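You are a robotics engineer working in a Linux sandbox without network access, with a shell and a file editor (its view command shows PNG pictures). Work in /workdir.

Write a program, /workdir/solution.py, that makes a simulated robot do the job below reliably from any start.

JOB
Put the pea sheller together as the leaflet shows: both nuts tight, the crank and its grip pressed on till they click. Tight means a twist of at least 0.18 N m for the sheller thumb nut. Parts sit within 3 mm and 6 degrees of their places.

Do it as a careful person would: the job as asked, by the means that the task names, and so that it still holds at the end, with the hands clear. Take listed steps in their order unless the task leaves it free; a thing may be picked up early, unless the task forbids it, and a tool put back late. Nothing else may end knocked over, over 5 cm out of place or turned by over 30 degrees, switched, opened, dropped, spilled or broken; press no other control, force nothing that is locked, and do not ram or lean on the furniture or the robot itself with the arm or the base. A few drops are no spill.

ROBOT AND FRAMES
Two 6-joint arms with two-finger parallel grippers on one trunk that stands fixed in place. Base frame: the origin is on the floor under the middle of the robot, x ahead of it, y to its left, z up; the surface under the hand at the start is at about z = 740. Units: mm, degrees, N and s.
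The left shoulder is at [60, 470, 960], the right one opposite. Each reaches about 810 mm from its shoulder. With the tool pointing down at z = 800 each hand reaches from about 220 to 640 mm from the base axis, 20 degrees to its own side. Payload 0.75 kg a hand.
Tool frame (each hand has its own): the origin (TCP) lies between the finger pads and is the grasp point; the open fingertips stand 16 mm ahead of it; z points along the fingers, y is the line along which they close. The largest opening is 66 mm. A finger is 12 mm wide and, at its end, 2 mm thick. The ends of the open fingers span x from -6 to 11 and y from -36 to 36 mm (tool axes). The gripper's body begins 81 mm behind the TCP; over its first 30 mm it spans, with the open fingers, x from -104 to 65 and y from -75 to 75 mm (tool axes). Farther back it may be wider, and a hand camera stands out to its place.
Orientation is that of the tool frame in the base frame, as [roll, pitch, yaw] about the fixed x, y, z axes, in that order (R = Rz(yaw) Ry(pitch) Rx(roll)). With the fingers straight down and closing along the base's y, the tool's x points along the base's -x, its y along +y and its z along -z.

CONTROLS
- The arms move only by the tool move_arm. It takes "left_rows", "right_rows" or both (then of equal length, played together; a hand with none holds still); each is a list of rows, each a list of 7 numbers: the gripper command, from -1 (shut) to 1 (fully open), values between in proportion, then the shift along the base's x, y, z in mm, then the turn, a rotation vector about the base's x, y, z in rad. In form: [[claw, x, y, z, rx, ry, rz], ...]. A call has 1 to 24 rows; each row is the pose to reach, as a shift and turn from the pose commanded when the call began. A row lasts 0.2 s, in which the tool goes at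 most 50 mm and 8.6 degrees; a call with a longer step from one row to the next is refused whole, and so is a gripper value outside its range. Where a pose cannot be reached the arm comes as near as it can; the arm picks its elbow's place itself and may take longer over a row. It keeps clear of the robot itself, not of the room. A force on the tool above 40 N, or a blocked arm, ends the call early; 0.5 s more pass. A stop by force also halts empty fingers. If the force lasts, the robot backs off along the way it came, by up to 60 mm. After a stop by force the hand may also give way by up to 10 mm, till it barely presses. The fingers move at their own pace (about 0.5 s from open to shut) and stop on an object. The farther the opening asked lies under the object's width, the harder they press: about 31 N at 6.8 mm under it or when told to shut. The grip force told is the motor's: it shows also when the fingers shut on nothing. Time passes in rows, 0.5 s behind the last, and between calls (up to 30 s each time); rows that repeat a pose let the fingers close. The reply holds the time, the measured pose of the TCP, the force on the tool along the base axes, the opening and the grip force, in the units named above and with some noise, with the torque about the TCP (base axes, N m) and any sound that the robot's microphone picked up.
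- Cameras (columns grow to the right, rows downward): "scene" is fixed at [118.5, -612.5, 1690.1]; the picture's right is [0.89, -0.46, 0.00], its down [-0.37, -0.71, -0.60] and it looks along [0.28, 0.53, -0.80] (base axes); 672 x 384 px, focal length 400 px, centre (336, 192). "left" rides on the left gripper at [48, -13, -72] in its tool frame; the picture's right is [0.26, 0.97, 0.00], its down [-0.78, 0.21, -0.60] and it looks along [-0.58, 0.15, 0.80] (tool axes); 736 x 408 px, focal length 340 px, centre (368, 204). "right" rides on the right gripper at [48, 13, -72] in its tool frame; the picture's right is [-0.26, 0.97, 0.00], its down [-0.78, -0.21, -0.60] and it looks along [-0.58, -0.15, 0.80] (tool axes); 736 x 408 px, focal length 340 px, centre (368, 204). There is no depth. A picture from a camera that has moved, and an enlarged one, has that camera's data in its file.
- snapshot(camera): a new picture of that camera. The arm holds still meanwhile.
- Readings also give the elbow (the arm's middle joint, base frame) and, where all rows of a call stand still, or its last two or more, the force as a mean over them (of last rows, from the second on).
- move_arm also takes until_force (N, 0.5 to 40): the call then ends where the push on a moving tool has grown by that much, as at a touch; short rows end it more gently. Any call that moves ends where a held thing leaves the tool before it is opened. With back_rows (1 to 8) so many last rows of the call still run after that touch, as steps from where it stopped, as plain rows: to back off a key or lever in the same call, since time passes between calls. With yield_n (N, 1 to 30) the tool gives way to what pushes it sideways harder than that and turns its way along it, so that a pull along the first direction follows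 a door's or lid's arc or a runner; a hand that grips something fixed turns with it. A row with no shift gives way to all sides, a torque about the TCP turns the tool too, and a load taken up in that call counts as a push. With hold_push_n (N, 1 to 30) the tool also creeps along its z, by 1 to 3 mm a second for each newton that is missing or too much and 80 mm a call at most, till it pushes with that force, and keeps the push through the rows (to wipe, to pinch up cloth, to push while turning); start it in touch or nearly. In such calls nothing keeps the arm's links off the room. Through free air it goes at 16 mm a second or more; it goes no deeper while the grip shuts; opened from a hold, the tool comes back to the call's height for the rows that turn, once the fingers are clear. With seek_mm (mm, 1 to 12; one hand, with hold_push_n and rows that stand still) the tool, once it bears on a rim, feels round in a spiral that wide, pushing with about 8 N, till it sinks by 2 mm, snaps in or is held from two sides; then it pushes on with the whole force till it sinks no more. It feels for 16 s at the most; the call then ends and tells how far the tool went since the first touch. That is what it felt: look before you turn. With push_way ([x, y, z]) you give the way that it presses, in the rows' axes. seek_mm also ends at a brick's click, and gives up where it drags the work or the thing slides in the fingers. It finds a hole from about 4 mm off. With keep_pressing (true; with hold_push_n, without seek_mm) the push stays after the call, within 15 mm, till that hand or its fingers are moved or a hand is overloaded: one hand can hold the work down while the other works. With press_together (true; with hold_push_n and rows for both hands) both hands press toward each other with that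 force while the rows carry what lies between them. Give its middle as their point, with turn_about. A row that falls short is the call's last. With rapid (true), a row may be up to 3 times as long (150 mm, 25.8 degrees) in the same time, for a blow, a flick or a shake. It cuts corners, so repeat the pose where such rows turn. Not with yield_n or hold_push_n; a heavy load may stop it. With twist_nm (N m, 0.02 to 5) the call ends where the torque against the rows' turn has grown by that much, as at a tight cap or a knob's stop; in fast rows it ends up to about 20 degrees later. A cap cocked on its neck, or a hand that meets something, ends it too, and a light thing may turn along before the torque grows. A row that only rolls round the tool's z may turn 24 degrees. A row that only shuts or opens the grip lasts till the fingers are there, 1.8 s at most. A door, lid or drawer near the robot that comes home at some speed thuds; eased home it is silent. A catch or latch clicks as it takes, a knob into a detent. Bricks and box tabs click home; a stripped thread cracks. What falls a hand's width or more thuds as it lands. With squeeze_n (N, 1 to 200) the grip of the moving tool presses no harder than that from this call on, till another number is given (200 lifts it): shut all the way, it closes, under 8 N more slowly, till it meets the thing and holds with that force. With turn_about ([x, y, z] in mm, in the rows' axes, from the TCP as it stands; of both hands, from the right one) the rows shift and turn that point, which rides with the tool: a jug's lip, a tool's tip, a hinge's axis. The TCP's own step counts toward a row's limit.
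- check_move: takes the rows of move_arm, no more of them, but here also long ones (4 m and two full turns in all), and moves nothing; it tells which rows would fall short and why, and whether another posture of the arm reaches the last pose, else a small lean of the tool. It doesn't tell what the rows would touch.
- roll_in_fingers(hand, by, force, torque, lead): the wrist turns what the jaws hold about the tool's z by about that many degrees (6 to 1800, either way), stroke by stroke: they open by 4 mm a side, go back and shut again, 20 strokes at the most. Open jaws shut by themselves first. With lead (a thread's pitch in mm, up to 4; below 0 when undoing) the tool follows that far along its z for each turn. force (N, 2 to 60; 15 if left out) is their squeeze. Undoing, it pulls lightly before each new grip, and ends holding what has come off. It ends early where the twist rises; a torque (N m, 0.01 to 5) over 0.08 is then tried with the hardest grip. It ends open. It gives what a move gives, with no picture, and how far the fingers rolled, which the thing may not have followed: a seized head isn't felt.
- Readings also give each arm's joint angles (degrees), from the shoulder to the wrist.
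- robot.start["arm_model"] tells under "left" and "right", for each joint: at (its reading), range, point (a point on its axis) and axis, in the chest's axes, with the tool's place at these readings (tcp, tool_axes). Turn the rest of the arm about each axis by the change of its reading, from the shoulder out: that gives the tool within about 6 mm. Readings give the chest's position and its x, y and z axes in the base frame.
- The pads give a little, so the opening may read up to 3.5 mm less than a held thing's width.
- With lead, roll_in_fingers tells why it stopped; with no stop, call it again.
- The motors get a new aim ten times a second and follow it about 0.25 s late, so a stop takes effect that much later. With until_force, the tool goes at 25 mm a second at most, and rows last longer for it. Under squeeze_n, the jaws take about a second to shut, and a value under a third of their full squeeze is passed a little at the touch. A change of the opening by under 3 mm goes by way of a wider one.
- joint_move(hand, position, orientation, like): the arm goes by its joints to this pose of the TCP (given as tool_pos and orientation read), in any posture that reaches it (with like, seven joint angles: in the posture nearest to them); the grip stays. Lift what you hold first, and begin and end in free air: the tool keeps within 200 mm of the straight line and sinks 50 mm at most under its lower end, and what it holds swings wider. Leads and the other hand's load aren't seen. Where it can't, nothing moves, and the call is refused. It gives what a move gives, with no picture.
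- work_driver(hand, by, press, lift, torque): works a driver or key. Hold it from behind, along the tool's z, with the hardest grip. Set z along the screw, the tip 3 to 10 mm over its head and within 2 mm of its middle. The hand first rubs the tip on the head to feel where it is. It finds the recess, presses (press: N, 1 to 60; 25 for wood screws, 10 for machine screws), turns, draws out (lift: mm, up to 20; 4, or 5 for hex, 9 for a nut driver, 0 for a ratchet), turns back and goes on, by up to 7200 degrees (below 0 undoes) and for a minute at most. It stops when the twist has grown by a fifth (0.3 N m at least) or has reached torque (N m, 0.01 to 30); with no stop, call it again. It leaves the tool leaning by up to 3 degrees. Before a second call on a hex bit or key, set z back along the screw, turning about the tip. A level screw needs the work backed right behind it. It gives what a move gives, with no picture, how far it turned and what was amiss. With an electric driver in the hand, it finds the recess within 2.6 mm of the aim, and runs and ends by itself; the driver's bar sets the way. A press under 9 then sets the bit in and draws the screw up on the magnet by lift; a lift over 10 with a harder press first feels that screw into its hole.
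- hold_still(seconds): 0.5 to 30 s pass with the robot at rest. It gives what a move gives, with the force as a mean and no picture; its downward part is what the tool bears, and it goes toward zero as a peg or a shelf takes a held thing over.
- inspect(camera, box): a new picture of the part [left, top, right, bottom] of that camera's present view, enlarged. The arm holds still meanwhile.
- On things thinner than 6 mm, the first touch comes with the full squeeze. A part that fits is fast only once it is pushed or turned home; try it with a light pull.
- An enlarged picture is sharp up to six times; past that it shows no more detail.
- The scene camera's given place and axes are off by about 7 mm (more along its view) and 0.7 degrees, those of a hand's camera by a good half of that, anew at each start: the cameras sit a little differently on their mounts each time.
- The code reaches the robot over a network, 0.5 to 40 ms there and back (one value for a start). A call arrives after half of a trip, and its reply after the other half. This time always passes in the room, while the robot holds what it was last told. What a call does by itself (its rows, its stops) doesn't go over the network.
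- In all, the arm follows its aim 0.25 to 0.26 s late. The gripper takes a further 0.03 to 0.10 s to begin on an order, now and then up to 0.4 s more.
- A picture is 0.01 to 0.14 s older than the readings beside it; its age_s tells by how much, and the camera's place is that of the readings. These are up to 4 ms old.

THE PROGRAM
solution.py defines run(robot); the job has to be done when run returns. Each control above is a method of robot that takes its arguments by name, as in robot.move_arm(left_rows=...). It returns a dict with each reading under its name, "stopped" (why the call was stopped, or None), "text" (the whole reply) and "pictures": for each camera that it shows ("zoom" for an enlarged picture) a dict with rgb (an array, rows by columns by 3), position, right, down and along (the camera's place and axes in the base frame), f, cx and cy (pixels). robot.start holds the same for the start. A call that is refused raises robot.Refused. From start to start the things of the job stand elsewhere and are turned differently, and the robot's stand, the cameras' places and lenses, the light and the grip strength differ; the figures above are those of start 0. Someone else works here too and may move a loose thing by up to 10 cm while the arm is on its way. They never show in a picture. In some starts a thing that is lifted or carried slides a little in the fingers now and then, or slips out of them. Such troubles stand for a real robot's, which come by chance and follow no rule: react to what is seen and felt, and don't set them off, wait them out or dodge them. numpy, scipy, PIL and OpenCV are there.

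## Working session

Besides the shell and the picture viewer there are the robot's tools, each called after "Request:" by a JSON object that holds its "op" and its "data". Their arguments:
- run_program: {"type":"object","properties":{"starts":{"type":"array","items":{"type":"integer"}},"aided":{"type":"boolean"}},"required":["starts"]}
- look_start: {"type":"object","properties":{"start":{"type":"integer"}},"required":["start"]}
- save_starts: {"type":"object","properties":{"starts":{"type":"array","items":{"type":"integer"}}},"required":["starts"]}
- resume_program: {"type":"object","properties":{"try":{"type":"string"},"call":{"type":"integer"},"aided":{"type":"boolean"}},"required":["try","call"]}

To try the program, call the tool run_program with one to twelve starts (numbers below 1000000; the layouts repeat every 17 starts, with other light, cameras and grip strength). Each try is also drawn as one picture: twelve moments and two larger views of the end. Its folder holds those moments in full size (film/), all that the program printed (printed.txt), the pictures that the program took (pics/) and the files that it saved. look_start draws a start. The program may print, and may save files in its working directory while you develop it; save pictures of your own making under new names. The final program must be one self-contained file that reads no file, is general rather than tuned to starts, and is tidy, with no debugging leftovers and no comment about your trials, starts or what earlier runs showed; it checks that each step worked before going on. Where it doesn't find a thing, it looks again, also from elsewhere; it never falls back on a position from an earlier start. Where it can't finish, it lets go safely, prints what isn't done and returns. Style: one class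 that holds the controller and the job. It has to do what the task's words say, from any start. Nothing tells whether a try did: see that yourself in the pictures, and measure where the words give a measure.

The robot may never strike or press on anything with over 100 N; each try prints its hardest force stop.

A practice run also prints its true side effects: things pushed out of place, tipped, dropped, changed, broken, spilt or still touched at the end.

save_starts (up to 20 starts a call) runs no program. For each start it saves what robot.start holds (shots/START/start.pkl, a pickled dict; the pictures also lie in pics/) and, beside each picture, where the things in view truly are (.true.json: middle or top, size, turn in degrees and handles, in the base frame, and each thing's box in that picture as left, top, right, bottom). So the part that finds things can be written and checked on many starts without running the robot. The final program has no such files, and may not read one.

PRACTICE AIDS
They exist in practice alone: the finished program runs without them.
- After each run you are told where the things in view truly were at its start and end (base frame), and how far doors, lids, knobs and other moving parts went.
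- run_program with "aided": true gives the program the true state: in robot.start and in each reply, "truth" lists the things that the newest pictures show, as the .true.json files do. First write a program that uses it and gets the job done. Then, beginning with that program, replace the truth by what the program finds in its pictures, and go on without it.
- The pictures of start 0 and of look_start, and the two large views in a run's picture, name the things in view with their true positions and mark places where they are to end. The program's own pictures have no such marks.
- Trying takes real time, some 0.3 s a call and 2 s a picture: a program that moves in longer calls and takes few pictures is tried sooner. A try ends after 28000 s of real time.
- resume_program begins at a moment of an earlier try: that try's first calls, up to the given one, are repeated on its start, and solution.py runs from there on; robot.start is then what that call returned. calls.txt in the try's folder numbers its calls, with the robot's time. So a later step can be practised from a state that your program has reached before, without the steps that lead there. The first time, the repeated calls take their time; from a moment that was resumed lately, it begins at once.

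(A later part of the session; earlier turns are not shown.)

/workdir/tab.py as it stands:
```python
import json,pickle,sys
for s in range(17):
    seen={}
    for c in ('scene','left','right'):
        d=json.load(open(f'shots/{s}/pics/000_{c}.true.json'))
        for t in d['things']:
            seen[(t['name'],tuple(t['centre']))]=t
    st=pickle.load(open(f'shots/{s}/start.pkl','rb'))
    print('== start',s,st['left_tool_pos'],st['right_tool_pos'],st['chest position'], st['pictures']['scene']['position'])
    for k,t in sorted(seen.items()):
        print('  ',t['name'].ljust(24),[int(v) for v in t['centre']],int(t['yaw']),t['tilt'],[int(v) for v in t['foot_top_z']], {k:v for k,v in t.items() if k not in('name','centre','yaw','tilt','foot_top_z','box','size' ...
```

```bash
cd /workdir && cat dev/lib0.py dev/vis.py dev/bundle.py dev/shapes_p.py
```

```text
import numpy as np, pickle
from scipy.spatial.transform import Rotation as Rot
from PIL import Image
def RPY(o): return Rot.from_euler('xyz',o,degrees=True).as_matrix()
def rv(R): return Rot.from_matrix(R).as_rotvec()
def Rv(v): return Rot.from_rotvec(v).as_matrix()
def Rz(d): return Rv([0,0,np.radians(d)])
def Ry(d): return Rv([0,np.radians(d),0])
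def Rx(d): return Rv([np.radians(d),0,0])
DOWN=np.diag([-1.,1,-1])
CAM={'left':(np.array([48,-13,-72.]),np.array([[0.26,0.97,0],[-0.78,0.21,-0.60],[-0.58,0.15,0.80]]).T),
     'right':(np.array([48,13,-72.]),np.array([[-0.26,0.97,0],[-0.78,-0.21,-0.60],[-0.58,-0.15,0.80]]).T)}
class B:
    def __init__(s,robot):
        s.r=robot; s.last=robot.start; s.grip={'left':1,'right':1}
        s.cmd={h:s.pose(h) for h in ('left','right')}
    def pose(s,h): return np.array(s.last[h+'_tool_pos']),RPY(s.last[h+'_orientation'])
    def go(s,h,p,R=None,g=None,step=40,rstep=7,hold=0,**kw):
        p0,R0=s.cmd[h]; p=np.array(p,float)
        if R is None: R=R0
        if g is not None: s.grip[h]=g
        d=p-p0; w=rv(R@R0.T)
        n=max(1,int(np.ceil(max(np.linalg.norm(d)/step,np.degrees(np.linalg.norm(w))/rstep))))
        k=0
        while k<n:
            m=min(24-hold,n-k)
            rows=[[s.grip[h]]+list(d*(i+1)/n)+list(w*(i+1)/n) for i in range(m)]
            rows+=[rows[-1]]*hold
            s.last=s.r.move_arm(**{h+'_rows':rows},**kw); k+=m
            if s.last['stopped']:
                print('STOP',s.last['stopped']); s.cmd[h]=s.pose(h); return False
        s.cmd[h]=(p,R); return True
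    def snap(s,c): return s.r.snapshot(camera=c)['pictures'][c]
    def zoom(s,c,box): return s.r.inspect(camera=c,box=[int(v) for v in box])['pictures']['zoom']
SGN={'left':-1,'right':1}
SH={'left':np.array([60,470,960.]),'right':np.array([60,-470,960.])}
LU=np.hypot(59.5,300); AU=np.degrees(np.arctan2(59.5,300))
def ik(h,p,R):
    s=SGN[h]; w=np.array(p)-R[:,2]*199.8-SH[h]
    a=np.degrees(np.arctan2(w[1],w[0])); r=np.hypot(w[0],w[1]); d=np.linalg.norm(w)
    if d>LU+300: return None,d
    e=np.degrees(np.arccos((d*d-LU*LU-9e4)/(2*LU*300)))
    b=np.degrees(np.arccos((d*d+LU*LU-9e4)/(2*LU*d)))
    q2=np.degrees(np.arctan2(r,w[2]))-b-AU; q4=e+AU
    M=(Rz(a)@Ry(q2+q4)).T@R
    q5,q6,q7=Rot.from_matrix(M).as_euler('ZYZ',degrees=True)
    return np.array([s*a,q2,q4,s*q5,q6,s*q7]),d
def orth(M):
    u,_,v=np.linalg.svd(M); return u@v
def project(pic,P):
    d=np.array(P)-pic['position']; z=d@np.array(pic['along'])
    return np.stack([pic['cx']+pic['f']*(d@np.array(pic['right']))/z,pic['cy']+pic['f']*(d@np.array(pic['down']))/z],-1)
def lookpose(h,P,dist,tilt,tdir,yaw,pix=(368,110)):
    "tool tilted by tilt toward azimuth tdir, yawed by yaw; P seen at pix from dist"
    R=Rz(tdir)@Ry(-tilt)@Rz(-tdir)@Rz(yaw)@DOWN
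    c,M=CAM[h]; d=orth(M)@np.array([(pix[0]-368)/340,(pix[1]-204)/340,1]); d/=np.linalg.norm(d)
    return np.array(P)-R@(c+d*dist),R
def savepic(name,p):
    p=dict(p); pickle.dump(p,open(name+'.pkl','wb')); 
def fk(h,q):
    s=SGN[h]; R=np.eye(3); p=SH[h].copy()
    for M,l in zip((Rz(s*q[0]),Ry(q[1]),Ry(q[2]),Rz(s*q[3]),Ry(q[4]),Rz(s*q[5])),((0,0,0),(59.5,0,300),(0,0,200),(0,0,100),(0,0,105),(0,0,94.8))):
        R=R@M; p=p+R@l
    return p,R
import pickle,sys,json,glob,time
exec(open('/workdir/src/a_geom.py').read()); exec(open('/workdir/src/c_view.py').read())
np.set_printoptions(precision=2,suppress=True,linewidth=170)
from PIL import Image
def campose(p): return pose(p['position'],orthonormal(np.array([p['right'],p['down'],p['along']]).T))
def mkview(p): return View(p,campose(p))
def draw(v,items,others=(),sc=1,flip=True,crop=None,txt=None):
    im=cv2.resize(v.rgb,None,fx=sc,fy=sc,interpolation=cv2.INTER_CUBIC).copy()
    cols=[(255,0,0),(0,255,0),(255,255,0),(255,0,255),(0,255,255)]
    for k,(s,T) in enumerate(items):
        P,t,w=v.visible(s,T,[o for o in list(others)+list(items) if o[1] is not T],most=5000,fingers=False)
        for u in v.project(apply(T,P)): cv2.circle(im,tuple((((u+.5)*sc-.5)*16).astype(int)),12,cols[k%5],-1,cv2.LINE_AA,4)
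    if crop is not None:
        s,T=items[0]; c=(v.project(apply(T,s.centre))*sc).astype(int); im=cv2.getRectSubPix(im,crop,(float(np.clip(c[0],crop[0]/2,max(crop[0]/2,im.shape[1]-crop[0]/2))),float(np.clip(c[1],crop[1]/2,max(crop[1]/2,im.shape[0]-crop[1]/2)))))
    if flip: im=im[::-1,::-1].copy()
    if txt: cv2.putText(im,txt,(3,14),0,0.5,(255,255,255),1,cv2.LINE_AA)
    return im
def sheet(ims,nc,out='/workdir/v/a.png'):
    h=max(i.shape[0] for i in ims); w=max(i.shape[1] for i in ims)
    M=np.zeros((h*((len(ims)+nc-1)//nc),w*nc,3),np.uint8)
    for k,i in enumerate(ims): M[k//nc*h:k//nc*h+i.shape[0],k%nc*w:k%nc*w+i.shape[1]]=i
    Image.fromarray(M).save(out)
def raw_samples(pieces,step,eye,counts=None):
    out=[];cn=[];it=iter(counts) if counts else None
    def along(a,b):
        n=next(it) if it else max(1,int(np.linalg.norm(b-a)/step)); cn.append(n)
        s=(np.arange(n)[:,None]+.5)/n; return a+s*(b-a)
    for p in pieces:
        for a,b in p.lines: out.append(along(a,b))
        for c,ax,r in p.circles:
            n=next(it) if it else max(10,int(2*np.pi*r/step)); cn.append(n); out.append(ring(c,ax,r,n)[0])
    ns=sum(map(len,out))
    if eye is None: return np.vstack(out),cn
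def cone_samples(pieces,step,eye,counts=None):
    out=[np.zeros((1,3))+1e4];cn=[];it=iter(counts) if counts else None
    for p in pieces:
        for a,ra,b,rb in p.cones:
            axis, length = unit(b - a), np.linalg.norm(b - a)
            height = (eye - a) @ axis; side = eye - a - height * axis
            cos = np.clip((ra + (rb - ra) * height / max(length,1e-6)) / max(np.linalg.norm(side), 1e-6),-.99,.99)
            for sign in(-1,1):
                o = cos * unit(side) + sign * np.sqrt(1 - cos * cos) * np.cross(axis, unit(side))
                A,B=a+ra*o,b+rb*o
                n=next(it) if it else max(1,int(np.linalg.norm(B-A)/step)); cn.append(n)
                out.append(A+(np.arange(n)[:,None]+.5)/n*(B-A))
    return np.vstack(out),cn
from scipy.spatial import cKDTree
def bundle(fn,p,free,views,Ts,step,widths,sig=3.0,cov=None,others=None,priors=None):
    p=dict(p); p0=dict(p); Ts=list(Ts); cov=spread(5,20) if cov is None else cov; K=np.linalg.inv(cov); T0=list(Ts) if priors is None else priors
    for wmm in widths:
        pcs=fn(p); S=Shape(pcs,step); base,cn=raw_samples(pcs,step,None)
        pert=[fn({**p,k:p[k]+.01}) for k in free]
        D=np.stack([(raw_samples(q,step,None,cn)[0]-base)/.01 for q in pert],-1)
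        H=np.eye(len(free))/sig**2; g=np.array([(p0[k]-p[k])/sig**2 for k in free]); keep=[]; sc=[]
        for i,(v,T) in enumerate(zip(views,Ts)):
            eye=apply(inv(T),v.eye); cb,cc=cone_samples(pcs,step,eye)
            Dc=np.stack([(cone_samples(q,step,eye,cc)[0]-cb)/.01 for q in pert],-1)
            P,t,w=v.visible(S,T,others[i] if others else (),most=1500)
            if len(P)<10: keep.append(None); continue
            _,idx=cKDTree(np.vstack([base,cb])).query(P); Dk=np.concatenate([D,Dc])[idx]
            px,n=v.normals(T,P,t); s=v.scale(apply(T,S.centre)); width=max(wmm*s,.8)
            gap,st=v.across(px,n,int(2.5*width)+1,1.3*width); J=v.jacobian(T,P,n); Jp=np.einsum('ni,nik->nk',J[:,3:],Dk)
            W=w*st/(1+(gap/width)**2)**2/width**2*.3; sc.append((w*st*np.exp(-.5*(gap/max(1,.2*s))**2)).sum()/w.sum())
            A=(J.T*W)@J+K; Bm=(J.T*W)@Jp; a=J.T@(W*gap)+K@offset(T,T0[i]); Ai=np.linalg.inv(A)
            H+=(Jp.T*W)@Jp-Bm.T@Ai@Bm; g+=Jp.T@(W*gap)-Bm.T@Ai@a; keep.append((Ai,Bm,a))
        d=np.linalg.solve(H,g)*1.3
        for k,x in zip(free,d): p[k]+=x
        for i,kp in enumerate(keep):
            if kp: Ts[i]=nudge(Ts[i],kp[0]@(kp[2]-kp[1]@d))
    sd=np.sqrt(np.diag(np.linalg.inv(H)))
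    print('score',np.mean(sc).round(3),' '.join('%s=%.2f(%.2f)'%(k,p[k],s) for k,s in zip(free,sd)))
    return p,Ts
def frame_p(p):
    P=box((-78,78),(-102,102),(0,p['bt']),.4)
    for s in(-1,1):
        x=(s*p['px']-p['pt'],s*p['px']+p['pt'])
        P+=box(x,(-p['yo'],p['yo']),(p['bt'],p['zs']))
        P+=box(x,(-p['yo'],-p['yi']),(p['zs'],p['zf']))+box(x,(p['yi'],p['yo']),(p['zs'],p['zb']))
        P+=lathe((s*p['px'],p['ys'],0),Z,[(3,p['zb']),(3,p['zt']-2.5),(1.2,p['zt'])])
        for t in(-1,1):
            P+=slab(x,[(t*p['yo'],p['ze0']),(t*p['ye'],p['ze1']),(t*p['ye'],p['ze']),(t*p['yo'],p['ze'])])
            P+=lathe((s*p['px'],t*p['yp'],0),Z,[(p['rp'],p['ze']),(p['rp'],p['zp']-2),(1.2,p['zp'])])
            z=(p['bt'],p['zr'])
            P+=box((s*p['rx'],s*(p['rx']+p['rw'])),(t*(p['cy']-p['rl']),t*(p['cy']+p['rl'])),z,.6)
            P+=box((-p['rl2'],p['rl2']),(t*(p['cy']+s*p['ry']),t*(p['cy']+s*(p['ry']+p['rw']))),z,.6)
    return P
frame0=dict(bt=10,px=61.5,pt=6.3,yo=27,yi=11,zs=62,zf=130,zb=138,ys=19,zt=165,ze0=40,ze1=58,ze=66,ye=50,yp=42,rp=3,zp=88,zr=16,rx=44,rw=3,cy=60,rl=24,rl2=35,ry=30.5)
```

View /workdir/start0/pics/000_scene.png

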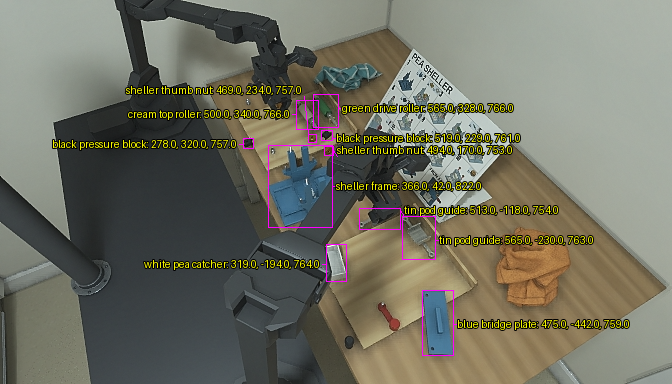

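```bash
cd /workdir && ls runs/006_start1 runs/007_start1 | head -120; cat dev/mont.py dev/t5.py dev/t6.py
```

```text
runs/006_start1:
calls.txt
film
film.png
leaf_01.png
leaf_02.png
leaf_03.png
leaf_04.png
leaf_05.png
leaf_06.png
leaf_07.png
leaf_08.png
leaf_09.png
leaf_10.png
leaf_11.png
leaf_12.png
leaf_13.png
leaf_14.png
pics
printed.txt
solution.py

runs/007_start1:
blockA0.pkl
blockA0.png
blockA1.pkl
blockA1.png
blockA2.pkl
blockA2.png
blockA3.pkl
blockA3.png
bridge0.pkl
bridge0.png
bridge1.pkl
bridge1.png
bridge2.pkl
bridge2.png
bridge3.pkl
bridge3.png
calls.txt
crank0.pkl
crank0.png
crank1.pkl
crank1.png
crank2.pkl
crank2.png
crank3.pkl
crank3.png
cream0.pkl
cream0.png
cream1.pkl
cream1.png
cream2.pkl
cream2.png
cream3.pkl
cream3.png
film
film.png
forkA0.pkl
forkA0.png
forkA1.pkl
forkA1.png
forkA2.pkl
forkA2.png
forkA3.pkl
forkA3.png
frame0.pkl
frame0.png
frame1.pkl
frame1.png
frame2.pkl
frame2.png
frame3.pkl
frame3.png
frame4.pkl
frame4.png
green1.pkl
green1.png
green2.pkl
green2.png
green3.pkl
green3.png
grip0.pkl
grip0.png
grip1.pkl
grip1.png
grip2.pkl
grip2.png
grip3.pkl
grip3.png
guide1.pkl
guide1.png
guide2.pkl
guide2.png
guide3.pkl
guide3.png
nut0.pkl
nut0.png
nut1.pkl
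nut1.png
nut2.pkl
nut2.png
nut3.pkl
nut3.png
pics
printed.txt
solution.py
spring0.pkl
spring0.png
spring1.pkl
spring1.png
spring2.pkl
spring2.png
spring3.pkl
spring3.png
white0.pkl
white0.png
white1.pkl
white1.png
white2.pkl
import sys
from PIL import Image, ImageDraw
out=sys.argv[1]; nc=int(sys.argv[2]); sc=float(sys.argv[3]); fs=sys.argv[4:]
ims=[Image.open(f).convert('RGB') for f in fs]
ims=[i.resize((int(i.width*sc),int(i.height*sc)),Image.LANCZOS) for i in ims]
w=max(i.width for i in ims); h=max(i.height for i in ims)
M=Image.new('RGB',(w*nc,h*((len(ims)+nc-1)//nc)))
for k,i in enumerate(ims):
    ImageDraw.Draw(i).text((2,2),fs[k].split('/')[-1],fill=(255,255,0))
    M.paste(i,(k%nc*w,k//nc*h))
M.save(out)
exec(open('dev/vis.py').read()); exec(open('dev/bundle.py').read())
def chain(h,q):
    s=-1 if h=='left' else 1
    T=pose([60,-470*s,960])
    for ax,l,a in zip((s*Z,Y,Y,s*Z,Y,s*Z),((0,0,0),(59.5,0,300),(0,0,200),(0,0,100),(0,0,105),(0,0,94.8)),q): T=T@spin(ax,a)@pose(l)
    return T
CAL={(12,'left'):([0.82,-0.13,-0.48,-1.86,-1.94,2.47],[0.02,-0.18,-0.31,0.15,-2.65,0.33]),(12,'right'):([-0.63,0.16,-0.14,1.3,0.76,3.34],[0.14,-0.64,-0.12,-2.33,1.42,0.95]),
(29,'left'):([0.75,-0.31,-0.43,-1.81,-1.91,1.86],[0.03,0.15,0.03,-0.2,3.71,-1.12]),(29,'right'):([-0.65,0.14,-0.1,1.36,0.76,3.96],[0.06,0.05,0.14,3.96,-0.97,4.57])}
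def tools(s,L,h):
    q=np.delete(L[h+'_joint angles'],2); rd=pose(L[h+'_tool_pos'],Rotation.from_euler('xyz',L[h+'_orientation'],degrees=True).as_matrix())
    return rd,chain(h,q+CAL[s,h][0])@inv(chain(h,q))@rd
def load(s):
    data,log=pickle.load(open(f'runs/009_start{s}/cal.pkl','rb')); out=[]
    for d in data:
        h=d['h']; rd,tt=tools(s,d['last'],h); c=CAL[s,h][1]
        M=nudge(inv(rd)@campose(d['pic']),np.r_[np.radians(c[:3]),c[3:]]); v=View(d['pic'],tt@M)
        g=h if d['tag']=='own' else 'left'
        if d['tag']=='own' and d['last'][h+'_width']>60: print(s,h,M[:3].ravel())
        out.append((v,tools(s,d['last'],g)[1],d['last'][g+'_width'],d['tag']))
    return out
if __name__=='__main__':
    D=load(12); load(29); print([d[2] for d in D])
    ims=[]
    for k in (8,10,14):
        v,T,w,tag=D[k]; im=cv2.resize(v.rgb,None,fx=2,fy=2,interpolation=cv2.INTER_CUBIC); im=np.clip(im.astype(float)*1.8,0,255).astype(np.uint8)
        for a in range(-120,81,10):
            for z in range(-180,21,10):
                P=[a,-33 if apply(inv(T),v.eye)[1]<0 else 33,z] if k==8 else [0,a,z]
                u=(v.project(apply(T,P))+.5)*2-.5; cv2.circle(im,tuple((u*16).astype(int)),40 if (a%50==0 and z%50==0) else 18,(255,0,0) if a and z else (0,255,0),-1,cv2.LINE_AA,4)
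        ims.append(im[::-1,::-1][:,330:950])
    sheet(ims,3)
    sheet([np.clip(D[k][0].rgb*2.,0,255).astype(np.uint8) for k in (0,1,3,4)],2,'v/b.png')
__name__='x'; exec(open('dev/t5.py').read())
def fing(p,w):
    P=[]
    for s in(-1,1):
        def sec(z,x0,x1):
            d=p['zt']-z; a=w/2+p['y0']+p['si']*d/100; b=w/2+p['y0']+p['t0']+p['so']*d/100
            return [(x0,s*a,z),(x1,s*a,z),(x1,s*b,z),(x0,s*b,z)]
        xf=lambda z:p['xf']+p['af']*(p['zt']-z)/100; xr=lambda z:p['xr']-p['ar']*(p['zt']-z)/100
        za=p['za']; zk=-30
        P+=loft(sec(p['zt'],xr(p['zt']),xf(p['zt'])),sec(za,xr(za),xf(za)))
        P+=loft(sec(za,p['xa'],xf(za)),sec(zk,p['xfi'],xf(zk)))
        P+=loft(sec(za,xr(za),p['xa']),sec(zk,xr(zk),p['xri']))
        for q in P[-3:]:
            q.lines=q.lines[:8] if q is P[-3] else q.lines[:4]
    return P
p=dict(zt=16.5,y0=0,si=9,t0=1,so=40,xf=7,af=28,xr=-3,ar=27,za=0,xa=2,xfi=11,xri=-8)
D=load(12)+load(29)
# multi-width bundle: loop with per-view shapes
def mb(p,free,Ts,widths,cov):
    p0=dict(p); K=np.linalg.inv(cov)
    for wmm in widths:
        H=np.eye(len(free))/9; g=np.array([(p0[k]-p[k])/9 for k in free]); keep=[]; sc=[]
        for i,(v,T0,w,tag) in enumerate(D):
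            T=Ts[i]; pcs=fing(p,w); S=Shape(pcs,1); base,cn=raw_samples(pcs,1,None)
            Dm=np.stack([(raw_samples(fing({**p,k:p[k]+.01},w),1,None,cn)[0]-base)/.01 for k in free],-1)
            P,t,tr=v.visible(S,T,[(Shape(sum([box((14,29),(s*(w/2+6),s*(w/2+22)),(-60,-38)) for s in(-1,1)],[])),T)]); Dk=Dm[cKDTree(base).query(P)[1]]
            px,n=v.normals(T,P,t); s=v.scale(T[:3,3]); width=max(wmm*s,.7)
            gap,st=v.across(px,n,int(2.5*width)+1,1.3*width); J=v.jacobian(T,P,n); Jp=np.einsum('ni,nik->nk',J[:,3:],Dk)
            W=st/(1+(gap/width)**2)**2/width**2*.3; sc.append((st*np.exp(-.5*gap**2)).mean())
            A=(J.T*W)@J+K; Bm=(J.T*W)@Jp; a=J.T@(W*gap)+K@offset(T,T0); Ai=np.linalg.inv(A)
            H+=(Jp.T*W)@Jp-Bm.T@Ai@Bm; g+=Jp.T@(W*gap)-Bm.T@Ai@a; keep.append((Ai,Bm,a))
        d=np.linalg.solve(H,g)*1.2
        for k,x in zip(free,d): p[k]+=x
        for i,kp in enumerate(keep): Ts[i]=nudge(Ts[i],kp[0]@(kp[2]-kp[1]@d))
    print(np.array(sc)); print(' '.join('%s=%.2f'%(k,p[k]) for k in free))
Ts=[d[1] for d in D]
mb(p,list(p),Ts,[1.5]*5+[.8]*5+[.4]*5+[.2]*5,spread(.5,.8))
for (v,T0,w,tag),T in zip(D,Ts):
    if tag=='own' and w>30: print(round(w),offset(T0,T)*[57,57,57,1,1,1])
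for d in D: d[0].rgb=np.clip(d[0].rgb*2.,0,255).astype(np.uint8)
sheet([draw(D[k][0],[(Shape(fing(p,D[k][2]),1),Ts[k])],flip=False) for k in (0,2,4,8)],2)
```

```bash
cd /workdir && python3 dev/mont.py v/a.png 3 0.7 runs/006_start1/leaf_0[1-9].png runs/006_start1/leaf_1[0-2].png && python3 dev/mont.py v/b.png 4 0.5 runs/007_start1/{forkA,blockA,spring,nut,crank,grip}[0-3].png
```

```text
(no output)
```

View /workdir/v/a.png

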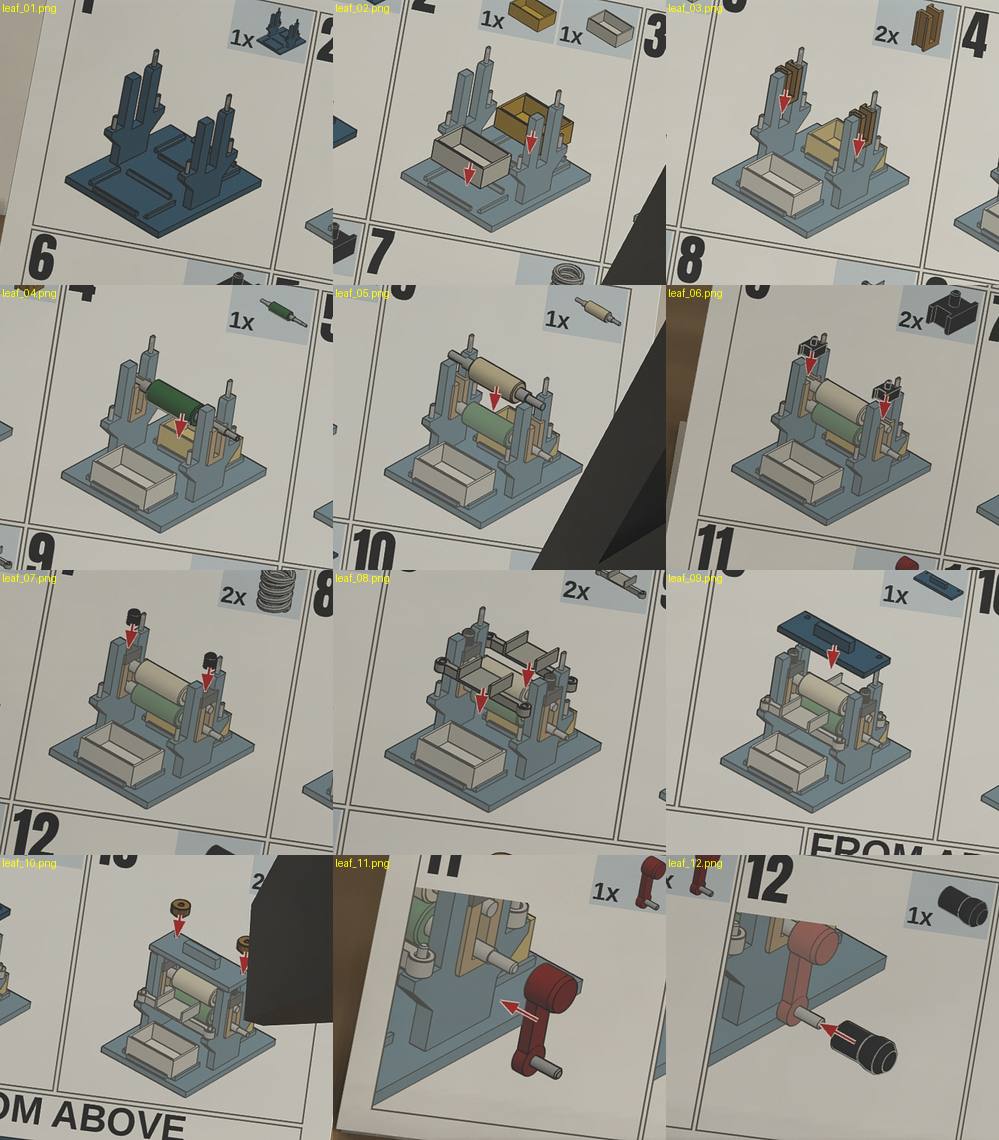

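View /workdir/v/b.png

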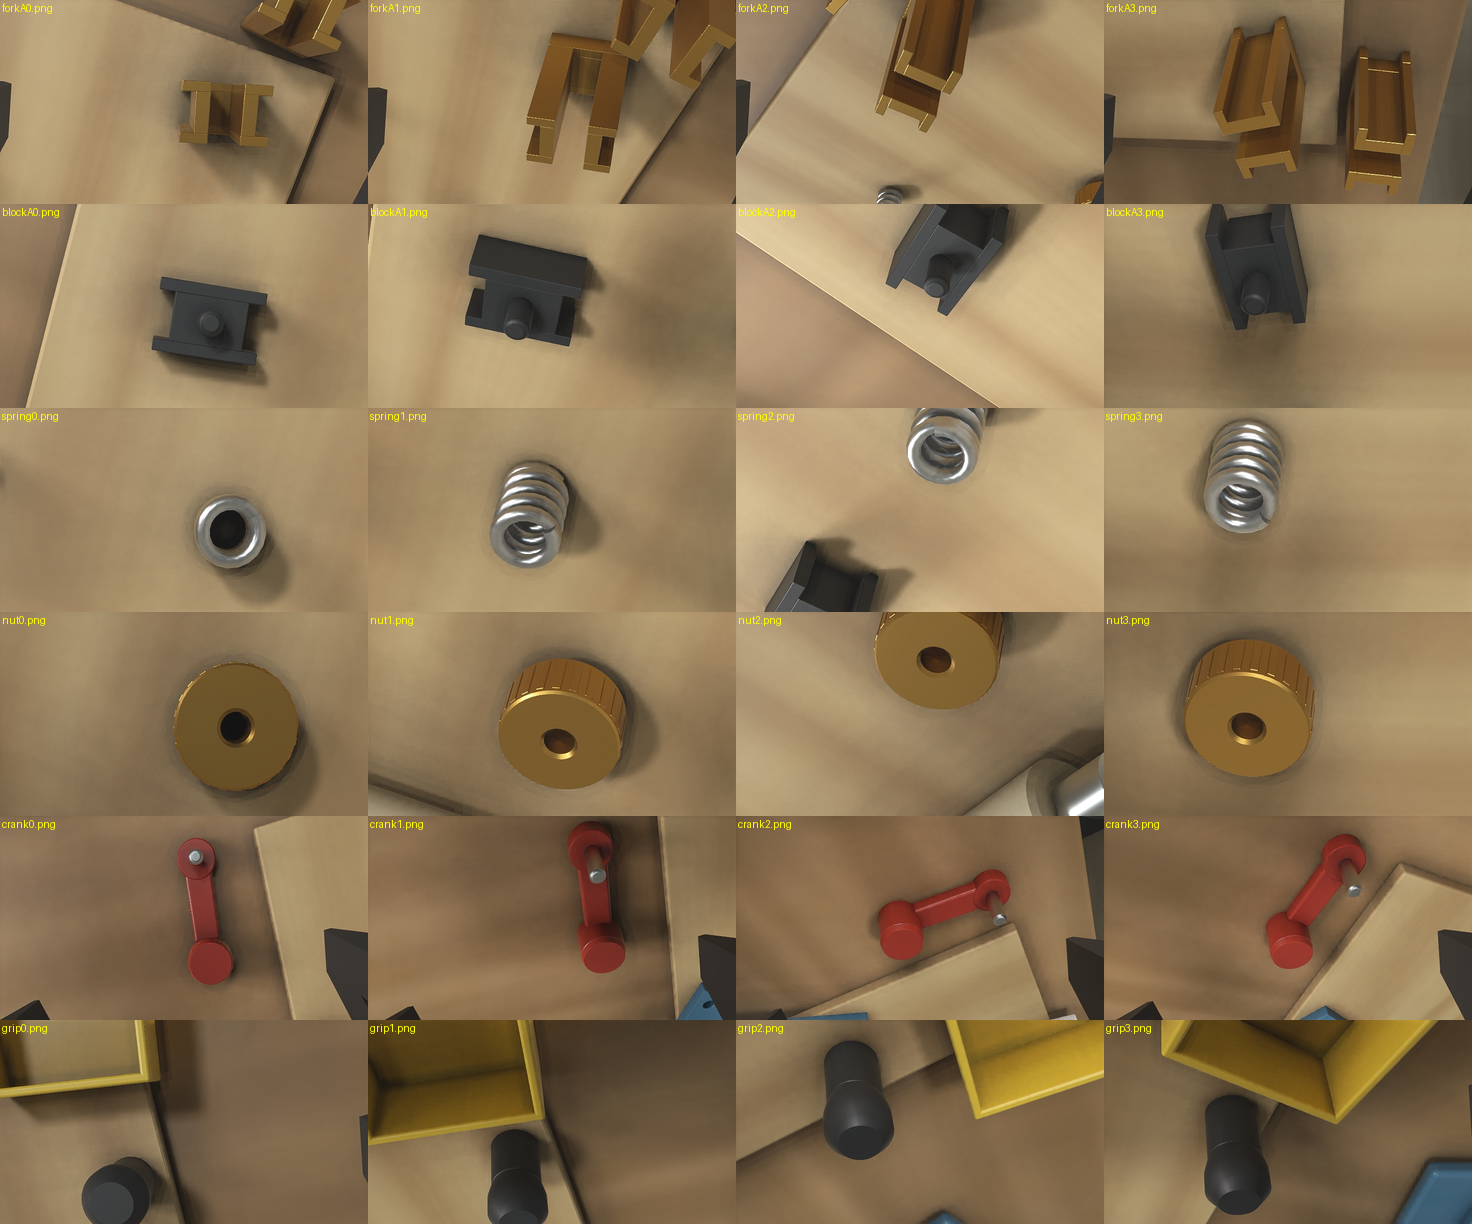

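```bash
cd /workdir && python3 dev/mont.py v/a.png 3 0.68 runs/007_start1/{green,cream,guide,white,bridge}[1-3].png && python3 dev/mont.py v/b.png 2 1.3 runs/006_start1/leaf_1[34].png runs/006_start1/leaf_08.png runs/006_start1/leaf_11.png; python3 tab.py | cut -c1-420
```

```text
== start 0 [329.0, 130.6, 1025.9] [397.7, -229.9, 1005.9] [-0.0, -0.1, 960.0] [ 118.5 -612.5 1690.1]
   black pressure block     [278, 320, 757] 76 21 [740, 774] 
   black pressure block     [519, 229, 761] -68 0 [749, 773] 
   blue bridge plate        [475, -442, 759] 62 5 [740, 777] 
   bronze bearing fork      [374, 163, 764] -1 0 [740, 789] 
   bronze bearing fork      [443, 428, 773] -78 0 [749, 798] 
   cream top roller         [500, 340, 766] -167 90 [751, 781] 
   green drive roller       [565, 328, 766] -176 90 [751, 781] 
   roller spring            [336, 244, 758] 102 0 [749, 766] 
   roller spring            [349, 510, 749] -177 0 [740, 757] 
   sheller frame            [366, 42, 822] 86 0 [740, 905] 
   sheller thumb nut        [469, 234, 757] -173 0 [749, 766] 
   sheller thumb nut        [494, 170, 753] -76 90 [740, 766] 
   tin pod guide            [513, -118, 754] 3 0 [740, 769] 
   tin pod guide            [565, -230, 763] -90 0 [749, 778] 
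   white pea catcher        [319, -194, 764] 77 0 [749, 779] 
   yellow hull catcher      [557, 61, 755] 71 0 [740, 770] 
== start 1 [308.5, 173.7, 1103.6] [321.0, -149.7, 1020.5] [-0.0, -0.1, 960.0] [  73.1 -469.1 1639.1]
   black pressure block     [382, 330, 761] -171 0 [749, 773] 
   black pressure block     [495, 296, 761] 162 0 [749, 773] 
   blue bridge plate        [480, -308, 761] 153 0 [749, 773] 
   bronze bearing fork      [275, 527, 764] 174 0 [740, 789] 
   bronze bearing fork      [317, 511, 773] 15 0 [749, 798] 
   cream top roller         [500, 440, 766] 129 90 [751, 781] 
   green drive roller       [565, 428, 766] -160 90 [751, 781] 
   roller spring            [288, 637, 749] -60 0 [740, 757] 
   roller spring            [372, 399, 758] 140 0 [749, 766] 
   sheller frame            [465, 137, 822] -75 0 [740, 905] 
   sheller thumb nut        [447, 487, 757] -25 0 [749, 766] 
   sheller thumb nut        [689, 390, 748] -142 0 [740, 757] 
   tin pod guide            [495, -130, 763] -90 0 [749, 778] 
   tin pod guide            [565, -130, 763] -90 0 [749, 778] 
   white pea catcher        [307, -169, 764] 80 0 [749, 779] 
   yellow hull catcher      [304, -62, 764] 172 0 [749, 779] 
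== start 2 [344.8, 80.8, 973.7] [351.1, -227.9, 1029.9] [0.0, 0.0, 959.9] [   15.7 -1188.   2096.4]
   black pressure block     [344, 315, 761] -55 0 [749, 773] 
   black pressure block     [449, 418, 757] 129 25 [740, 774] 
   blue bridge plate        [438, -482, 758] -178 12 [740, 775] 
   bronze bearing fork      [392, 92, 764] 129 0 [740, 789] 
   bronze bearing fork      [502, 423, 764] 65 0 [740, 789] 
   cream top roller         [550, 290, 766] -164 90 [751, 781] 
   green drive roller       [615, 278, 766] -174 90 [751, 781] 
   roller spring            [378, 420, 749] -97 0 [740, 757] 
   sheller crank            [575, -410, 763] 18 0 [749, 777] 
   sheller frame            [554, 0, 822] -83 0 [740, 905] 
   sheller thumb nut        [391, 178, 757] 119 0 [749, 766] 
   sheller thumb nut        [583, 394, 757] 169 0 [749, 766] 
   tin pod guide            [545, -280, 763] -90 0 [749, 778] 
   tin pod guide            [616, -267, 763] -86 0 [749, 778] 
   white pea catcher        [343, -309, 764] -3 0 [749, 779] 
   yellow hull catcher      [468, -255, 764] -90 0 [749, 779] 
== start 3 [263.1, 122.2, 1082.1] [261.4, -124.4, 1088.2] [-0.1, 0.1, 960.0] [  84.8  610.4 1606.2]
   black pressure block     [316, 289, 752] -154 0 [740, 764] 
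   black pressure block     [426, 338, 761] -77 0 [749, 773] 
   blue bridge plate        [457, -363, 761] 77 0 [749, 773] 
   bronze bearing fork      [565, 185, 755] 4 90 [740, 770] 
   bronze bearing fork      [677, 385, 764] 162 0 [740, 789] 
   cream top roller         [550, 390, 766] -180 90 [751, 781] 
   green drive roller       [615, 378, 766] 180 90 [751, 781] 
   roller spring            [326, 208, 749] -88 0 [740, 757] 
   roller spring            [469, 197, 749] -142 0 [740, 757] 
   sheller frame            [535, 75, 822] -90 0 [740, 905] 
   sheller thumb nut        [348, 104, 748] 61 0 [740, 757] 
   sheller thumb nut        [350, 160, 748] -27 0 [740, 757] 
   tin pod guide            [362, -71, 761] 85 6 [740, 783] 
   tin pod guide            [597, -334, 763] -90 0 [749, 778] 
   white pea catcher        [346, -385, 762] 124 7 [740, 783] 
   yellow hull catcher      [468, -155, 764] -90 0 [749, 779] 
== start 4 [343.4, 85.8, 974.0] [378.4, -177.5, 995.6] [-0.0, 0.0, 959.9] [-115.   539.8 2021.6]
   black pressure block     [337, 393, 761] 31 0 [749, 773] 
   black pressure block     [535, 464, 758] -25 23 [740, 776] 
   blue bridge plate        [491, -463, 758] -59 4 [740, 775] 
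   bronze bearing fork      [363, 479, 764] 116 0 [740, 789] 
   cream top roller         [500, 340, 766] -175 90 [751, 781] 
   green drive roller       [565, 328, 766] 175 90 [751, 781] 
   roller spring            [270, 139, 749] 92 0 [740, 757] 
   roller spring            [306, 443, 758] -125 0 [749, 766] 
   sheller crank            [434, -302, 763] -41 0 [749, 777] 
   sheller frame            [496, 60, 822] -97 0 [740, 905] 
   sheller thumb nut        [316, -89, 748] 167 0 [740, 757] 
   sheller thumb nut        [363, 230, 757] -144 0 [749, 766] 
   tin pod guide            [454, -180, 763] 136 0 [749, 778] 
   tin pod guide            [565, -230, 763] -90 0 [749, 778] 
   white pea catcher        [319, 67, 755] -155 0 [740, 770] 
   yellow hull catcher      [318, -360, 764] 101 0 [749, 779] 
== start 5 [342.7, 89.2, 1028.7] [338.8, -245.7, 1090.6] [0.1, 0.0, 960.1] [-351.1 -909.9 2218. ]
   black pressure block     [371, 430, 761] -122 0 [749, 773] 
   black pressure block     [381, 287, 761] 11 0 [749, 773] 
   blue bridge plate        [559, -423, 760] -92 6 [740, 780] 
   bronze bearing fork      [311, 123, 764] 113 0 [740, 789] 
   bronze bearing fork      [528, 155, 764] 1 0 [740, 789] 
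   cream top roller         [500, 340, 766] 129 90 [751, 781] 
   green drive roller       [565, 328, 766] 179 90 [751, 781] 
   roller spring            [393, 481, 749] -133 0 [740, 757] 
   roller spring            [555, 205, 758] -173 0 [749, 766] 
   sheller frame            [514, 1, 822] -78 0 [740, 905] 
   sheller thumb nut        [442, 298, 757] 67 0 [749, 766] 
   sheller thumb nut        [478, 132, 748] 57 0 [740, 757] 
   tin pod guide            [393, -190, 763] -60 0 [749, 778] 
   tin pod guide            [565, -230, 763] -90 0 [749, 778] 
   white pea catcher        [405, -326, 764] 102 0 [749, 779] 
   yellow hull catcher      [319, 20, 755] -141 0 [740, 770] 
== start 6 [331.8, 125.2, 1052.3] [364.0, -205.0, 1047.8] [0.1, 0.1, 960.0] [  57.2   28.9 1893.3]
   black pressure block     [375, 29, 752] 138 0 [740, 764] 
   black pressure block     [413, 418, 757] 43 19 [740, 774] 
   blue bridge plate        [542, -478, 760] 85 6 [740, 779] 
   bronze bearing fork      [305, 263, 764] -175 0 [740, 789] 
   bronze bearing fork      [363, 260, 773] 15 0 [749, 798] 
   cream top roller         [550, 290, 766] -170 90 [751, 781] 
   green drive roller       [615, 278, 766] 180 90 [751, 781] 
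   roller spring            [394, -37, 749] -131 0 [740, 757] 
   roller spring            [571, -139, 749] -115 0 [740, 757] 
   sheller frame            [535, -25, 822] -90 0 [740, 905] 
   sheller thumb nut        [348, 494, 748] 70 0 [740, 757] 
   sheller thumb nut        [511, 86, 748] -105 0 [740, 757] 
   tin pod guide            [340, -108, 754] 94 0 [740, 769] 
   tin pod guide            [589, -232, 763] -46 0 [749, 778] 
   white pea catcher        [348, -312, 764] 51 0 [749, 779] 
   yellow hull catcher      [450, -184, 762] 88 10 [740, 785] 
== start 7 [348.9, 58.2, 996.5] [359.6, -214.2, 1035.2] [0.0, 0.2, 960.0] [ 148.2 -875.5 1110.3]
   black pressure block     [480, 111, 752] 120 0 [740, 764] 
   black pressure block     [625, 119, 755] 60 31 [740, 771] 
   blue bridge plate        [541, -453, 761] 0 0 [749, 773] 
   bronze bearing fork      [384, 326, 773] -20 0 [749, 798] 
   bronze bearing fork      [633, 474, 764] -72 0 [740, 789] 
   cream top roller         [550, 290, 766] -161 90 [751, 781] 
   green drive roller       [615, 278, 766] -171 90 [751, 781] 
   roller spring            [404, 7, 749] 132 0 [740, 757] 
   roller spring            [443, 348, 758] -38 0 [749, 766] 
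   sheller frame            [559, -6, 822] 91 0 [740, 905] 
   sheller thumb nut        [384, 92, 748] -126 0 [740, 757] 
   sheller thumb nut        [459, 420, 748] 105 0 [740, 757] 
   tin pod guide            [563, -138, 754] -10 0 [740, 769] 
   tin pod guide            [573, -306, 763] 85 0 [749, 778] 
   white pea catcher        [365, -206, 764] -118 0 [749, 779] 
   yellow hull catcher      [468, -255, 764] -90 0 [749, 779] 
== start 8 [351.9, 36.2, 973.5] [441.1, -341.3, 1036.3] [0.1, 0.1, 960.1] [ 151.7   -7.9 1871.9]
   black pressure block     [494, 123, 757] -23 20 [740, 775] 
   black pressure block     [736, 279, 752] -151 0 [740, 764] 
   blue bridge plate        [376, -415, 761] -86 0 [749, 773] 
   bronze bearing fork      [348, 84, 764] -158 0 [740, 789] 
   bronze bearing fork      [586, 443, 750] 61 90 [740, 760] 
   cream top roller         [550, 290, 766] -169 90 [751, 781] 
   green drive roller       [615, 278, 766] -179 90 [751, 781] 
   roller spring            [307, 83, 749] -58 0 [740, 757] 
   roller spring            [596, 119, 747] 4 90 [740, 753] 
   sheller frame            [445, -29, 822] -89 0 [740, 905] 
   sheller thumb nut        [469, 285, 757] -46 0 [749, 766] 
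   sheller thumb nut        [668, 90, 748] 5 0 [740, 757] 
   tin pod guide            [519, -521, 754] -9 0 [740, 769] 
   tin pod guide            [523, -147, 754] 179 0 [740, 769] 
   white pea catcher        [358, -255, 764] 176 0 [749, 779] 
   yellow hull catcher      [463, -247, 764] -90 0 [749, 779] 
== start 9 [317.8, 157.5, 1067.5] [331.2, -125.1, 1030.4] [-0.1, 0.0, 960.0] [ -61.4 -579.8 2007. ]
   black pressure block     [345, 186, 761] 143 0 [749, 773] 
   black pressure block     [387, 42, 752] -63 0 [740, 764] 
   blue bridge plate        [470, -459, 757] -147 5 [740, 775] 
   bronze bearing fork      [447, 321, 773] 24 0 [749, 798] 
   bronze bearing fork      [664, 141, 764] 17 0 [740, 789] 
   cream top roller         [550, 340, 766] 123 90 [751, 781] 
   green drive roller       [615, 328, 766] 177 90 [751, 781] 
   roller spring            [506, 341, 758] -62 0 [749, 766] 
   roller spring            [698, 379, 749] 114 0 [740, 757] 
   sheller frame            [530, 25, 822] -87 0 [740, 905] 
   sheller thumb nut        [309, 359, 748] -88 0 [740, 757] 
   sheller thumb nut        [357, 314, 757] -117 0 [749, 766] 
   tin pod guide            [501, -104, 754] -2 0 [740, 769] 
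   tin pod guide            [615, -230, 763] -90 0 [749, 778] 
   white pea catcher        [533, -322, 764] -130 0 [749, 779] 
   yellow hull catcher      [468, -205, 764] -90 0 [749, 779] 
== start 10 [331.1, 126.4, 1042.6] [313.7, -164.7, 1092.9] [0.1, 0.0, 960.1] [ -39.1 -795.3 1239.3]
   black pressure block     [340, 536, 750] 148 90 [740, 760] 
   black pressure block     [454, 290, 761] 115 0 [749, 773] 
   blue bridge plate        [572, -421, 757] -131 4 [740, 774] 
   bronze bearing fork      [368, 439, 773] -160 0 [749, 798] 
   bronze bearing fork      [738, 395, 764] -157 0 [740, 789] 
   cream top roller         [550, 402, 766] -159 90 [751, 781] 
   green drive roller       [615, 391, 766] -169 90 [751, 781] 
   roller spring            [508, 226, 749] -99 0 [740, 757] 
   roller spring            [605, 188, 749] 58 0 [740, 757] 
   sheller frame            [439, 91, 822] 109 0 [740, 905] 
   sheller thumb nut        [475, 395, 757] 32 0 [749, 766] 
   sheller thumb nut        [624, 138, 748] 167 0 [740, 757] 
   tin pod guide            [545, -180, 763] -90 0 [749, 778] 
   tin pod guide            [615, -180, 763] -90 0 [749, 778] 
   white pea catcher        [331, -111, 762] 100 12 [740, 785] 
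   yellow hull catcher      [468, -155, 764] -90 0 [749, 779] 
== start 11 [287.5, 39.4, 1038.0] [392.3, -300.6, 1010.9] [-0.0, 0.2, 960.1] [ 197.5 -824.8 1455.3]
   black pressure block     [326, 214, 757] 111 19 [740, 774] 
   black pressure block     [446, 480, 752] -52 0 [740, 764] 
   blue bridge plate        [562, -371, 761] 0 0 [749, 773] 
   bronze bearing fork      [373, 363, 773] 53 0 [749, 798] 
   bronze bearing fork      [431, 202, 773] 63 0 [749, 798] 
   cream top roller         [550, 340, 766] 177 90 [751, 781] 
   green drive roller       [615, 328, 766] 163 90 [751, 781] 
   roller spring            [361, 108, 749] -167 0 [740, 757] 
   roller spring            [509, -88, 749] -58 0 [740, 757] 
   sheller frame            [535, 25, 822] -90 0 [740, 905] 
   sheller thumb nut        [522, 234, 757] 3 0 [749, 766] 
   sheller thumb nut        [559, 142, 748] 61 0 [740, 757] 
   tin pod guide            [347, -350, 763] 91 0 [749, 778] 
   tin pod guide            [620, -212, 763] 109 0 [749, 778] 
   white pea catcher        [382, -205, 764] -90 0 [749, 779] 
   yellow hull catcher      [363, -61, 755] -124 0 [740, 770] 
== start 12 [333.4, 120.5, 1052.5] [378.8, -176.7, 1007.7] [-0.1, 0.0, 960.0] [ -34.3 -809.1 1247.7]
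   black crank grip         [329, 10, 760] 53 0 [740, 780] 
   black pressure block     [289, 459, 758] -140 22 [740, 776] 
   black pressure block     [545, 528, 752] -104 0 [740, 764] 
   blue bridge plate        [537, -369, 761] 113 0 [749, 773] 
   bronze bearing fork      [322, 529, 764] 140 0 [740, 789] 
   bronze bearing fork      [481, 239, 773] 118 0 [749, 798] 
   cream top roller         [486, 345, 766] 126 90 [751, 781] 
   green drive roller       [552, 336, 766] 150 90 [751, 781] 
   roller spring            [351, 162, 747] 180 90 [737, 756] 
   sheller crank            [442, -103, 754] -137 0 [740, 768] 
   sheller frame            [485, 25, 822] -90 0 [740, 905] 
   sheller thumb nut        [419, 201, 757] -90 0 [749, 766] 
   tin pod guide            [360, -374, 763] -78 0 [749, 778] 
   tin pod guide            [564, -164, 763] -71 0 [749, 778] 
   white pea catcher        [327, -91, 755] -71 0 [740, 770] 
   yellow hull catcher      [312, -223, 764] 161 0 [749, 779] 
== start 13 [340.8, 96.0, 974.5] [341.0, -242.5, 1096.2] [-0.2, 0.1, 960.1] [ 118.5  473.1 1698.1]
   black pressure block     [325, 358, 756] 157 33 [740, 771] 
   black pressure block     [431, 138, 752] -19 0 [740, 764] 
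   blue bridge plate        [562, -370, 761] 0 0 [749, 773] 
   bronze bearing fork      [402, 485, 750] -36 90 [740, 760] 
   bronze bearing fork      [594, 159, 764] 94 0 [740, 789] 
   cream top roller         [550, 340, 766] -174 90 [751, 781] 
   green drive roller       [615, 328, 766] 174 90 [751, 781] 
   roller spring            [333, 49, 749] 153 0 [740, 757] 
   roller spring            [585, 208, 758] -122 0 [749, 766] 
   sheller frame            [552, 16, 822] -96 0 [740, 905] 
   sheller thumb nut        [430, 233, 757] -43 0 [749, 766] 
   sheller thumb nut        [457, 330, 757] 133 0 [749, 766] 
   tin pod guide            [545, -230, 763] -90 0 [749, 778] 
   tin pod guide            [615, -230, 763] -90 0 [749, 778] 
   white pea catcher        [329, -171, 762] -99 12 [740, 784] 
   yellow hull catcher      [435, -142, 764] 51 10 [740, 788] 
== start 14 [298.8, 191.0, 1095.4] [274.2, -95.1, 1069.6] [0.0, 0.2, 960.3] [ 132.9 -573.8 1995.2]
   black pressure block     [315, 348, 752] 103 0 [740, 764] 
   black pressure block     [470, 443, 761] -82 0 [749, 773] 
   blue bridge plate        [530, -285, 759] -66 5 [740, 778] 
   bronze bearing fork      [340, 213, 764] 121 0 [740, 789] 
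   bronze bearing fork      [407, 629, 764] 135 0 [740, 789] 
   cream top roller         [550, 490, 766] -169 90 [751, 781] 
   green drive roller       [615, 478, 766] 178 90 [751, 781] 
   roller spring            [333, 302, 749] 75 0 [740, 757] 
   roller spring            [465, 318, 747] -171 90 [737, 756] 
   sheller frame            [512, 165, 822] 149 0 [740, 905] 
   sheller thumb nut        [330, 562, 752] 64 46 [733, 770] 
   sheller thumb nut        [343, 430, 757] -2 0 [749, 766] 
   tin pod guide            [545, -80, 763] -90 0 [749, 778] 
   tin pod guide            [615, -80, 763] -90 0 [749, 778] 
   white pea catcher        [362, -57, 764] -42 0 [749, 779] 
   yellow hull catcher      [468, -55, 764] -90 0 [749, 779] 
== start 15 [334.2, 251.6, 1090.2] [344.6, -79.6, 1024.0] [0.1, 0.2, 960.1] [ -288.6 -1106.5  2061.5]
   black pressure block     [291, 639, 752] -7 0 [740, 764] 
   black pressure block     [406, 412, 761] -5 0 [749, 773] 
   blue bridge plate        [466, -369, 757] -118 4 [740, 775] 
   bronze bearing fork      [265, 502, 764] 178 0 [740, 789] 
   bronze bearing fork      [578, 600, 764] -149 0 [740, 789] 
   cream top roller         [500, 440, 766] 128 90 [751, 781] 
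   green drive roller       [565, 428, 766] 172 90 [751, 781] 
   roller spring            [382, 519, 758] -119 0 [749, 766] 
   roller spring            [631, 450, 749] 3 0 [740, 757] 
   sheller frame            [368, 166, 822] -87 0 [740, 905] 
   sheller thumb nut        [268, 443, 748] -40 0 [740, 757] 
   sheller thumb nut        [478, 312, 757] 60 0 [749, 766] 
   tin pod guide            [565, -130, 763] -90 0 [749, 778] 
   tin pod guide            [567, 119, 754] 126 0 [740, 769] 
   white pea catcher        [319, 4, 755] -9 0 [740, 770] 
   yellow hull catcher      [418, -105, 764] -90 0 [749, 779] 
== start 16 [349.2, 60.0, 1010.8] [345.1, -236.9, 1076.2] [-0.0, -0.0, 960.0] [  108.4 -1133.   1648.7]
   black pressure block     [303, 441, 752] 138 0 [740, 764] 
   black pressure block     [414, 313, 761] 89 0 [749, 773] 
   blue bridge plate        [528, -154, 752] -1 0 [740, 764] 
   bronze bearing fork      [304, 264, 773] -1 0 [749, 798] 
   bronze bearing fork      [482, 157, 773] 92 0 [749, 798] 
   cream top roller         [500, 290, 766] 121 90 [751, 781] 
   green drive roller       [565, 278, 766] 163 90 [751, 781] 
   roller spring            [382, 350, 758] -180 0 [749, 766] 
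   roller spring            [424, 101, 749] -174 0 [740, 757] 
   sheller frame            [501, -26, 822] -93 0 [740, 905] 
   sheller thumb nut        [351, 98, 748] -139 0 [740, 757] 
   sheller thumb nut        [655, 273, 748] -147 0 [740, 757] 
   tin pod guide            [565, -280, 763] -90 0 [749, 778] 
   tin pod guide            [569, -472, 763] -75 7 [739, 786] 
   white pea catcher        [307, -40, 755] -112 0 [740, 770] 
   yellow hull catcher      [457, -415, 764] -31 0 [749, 779] 
```

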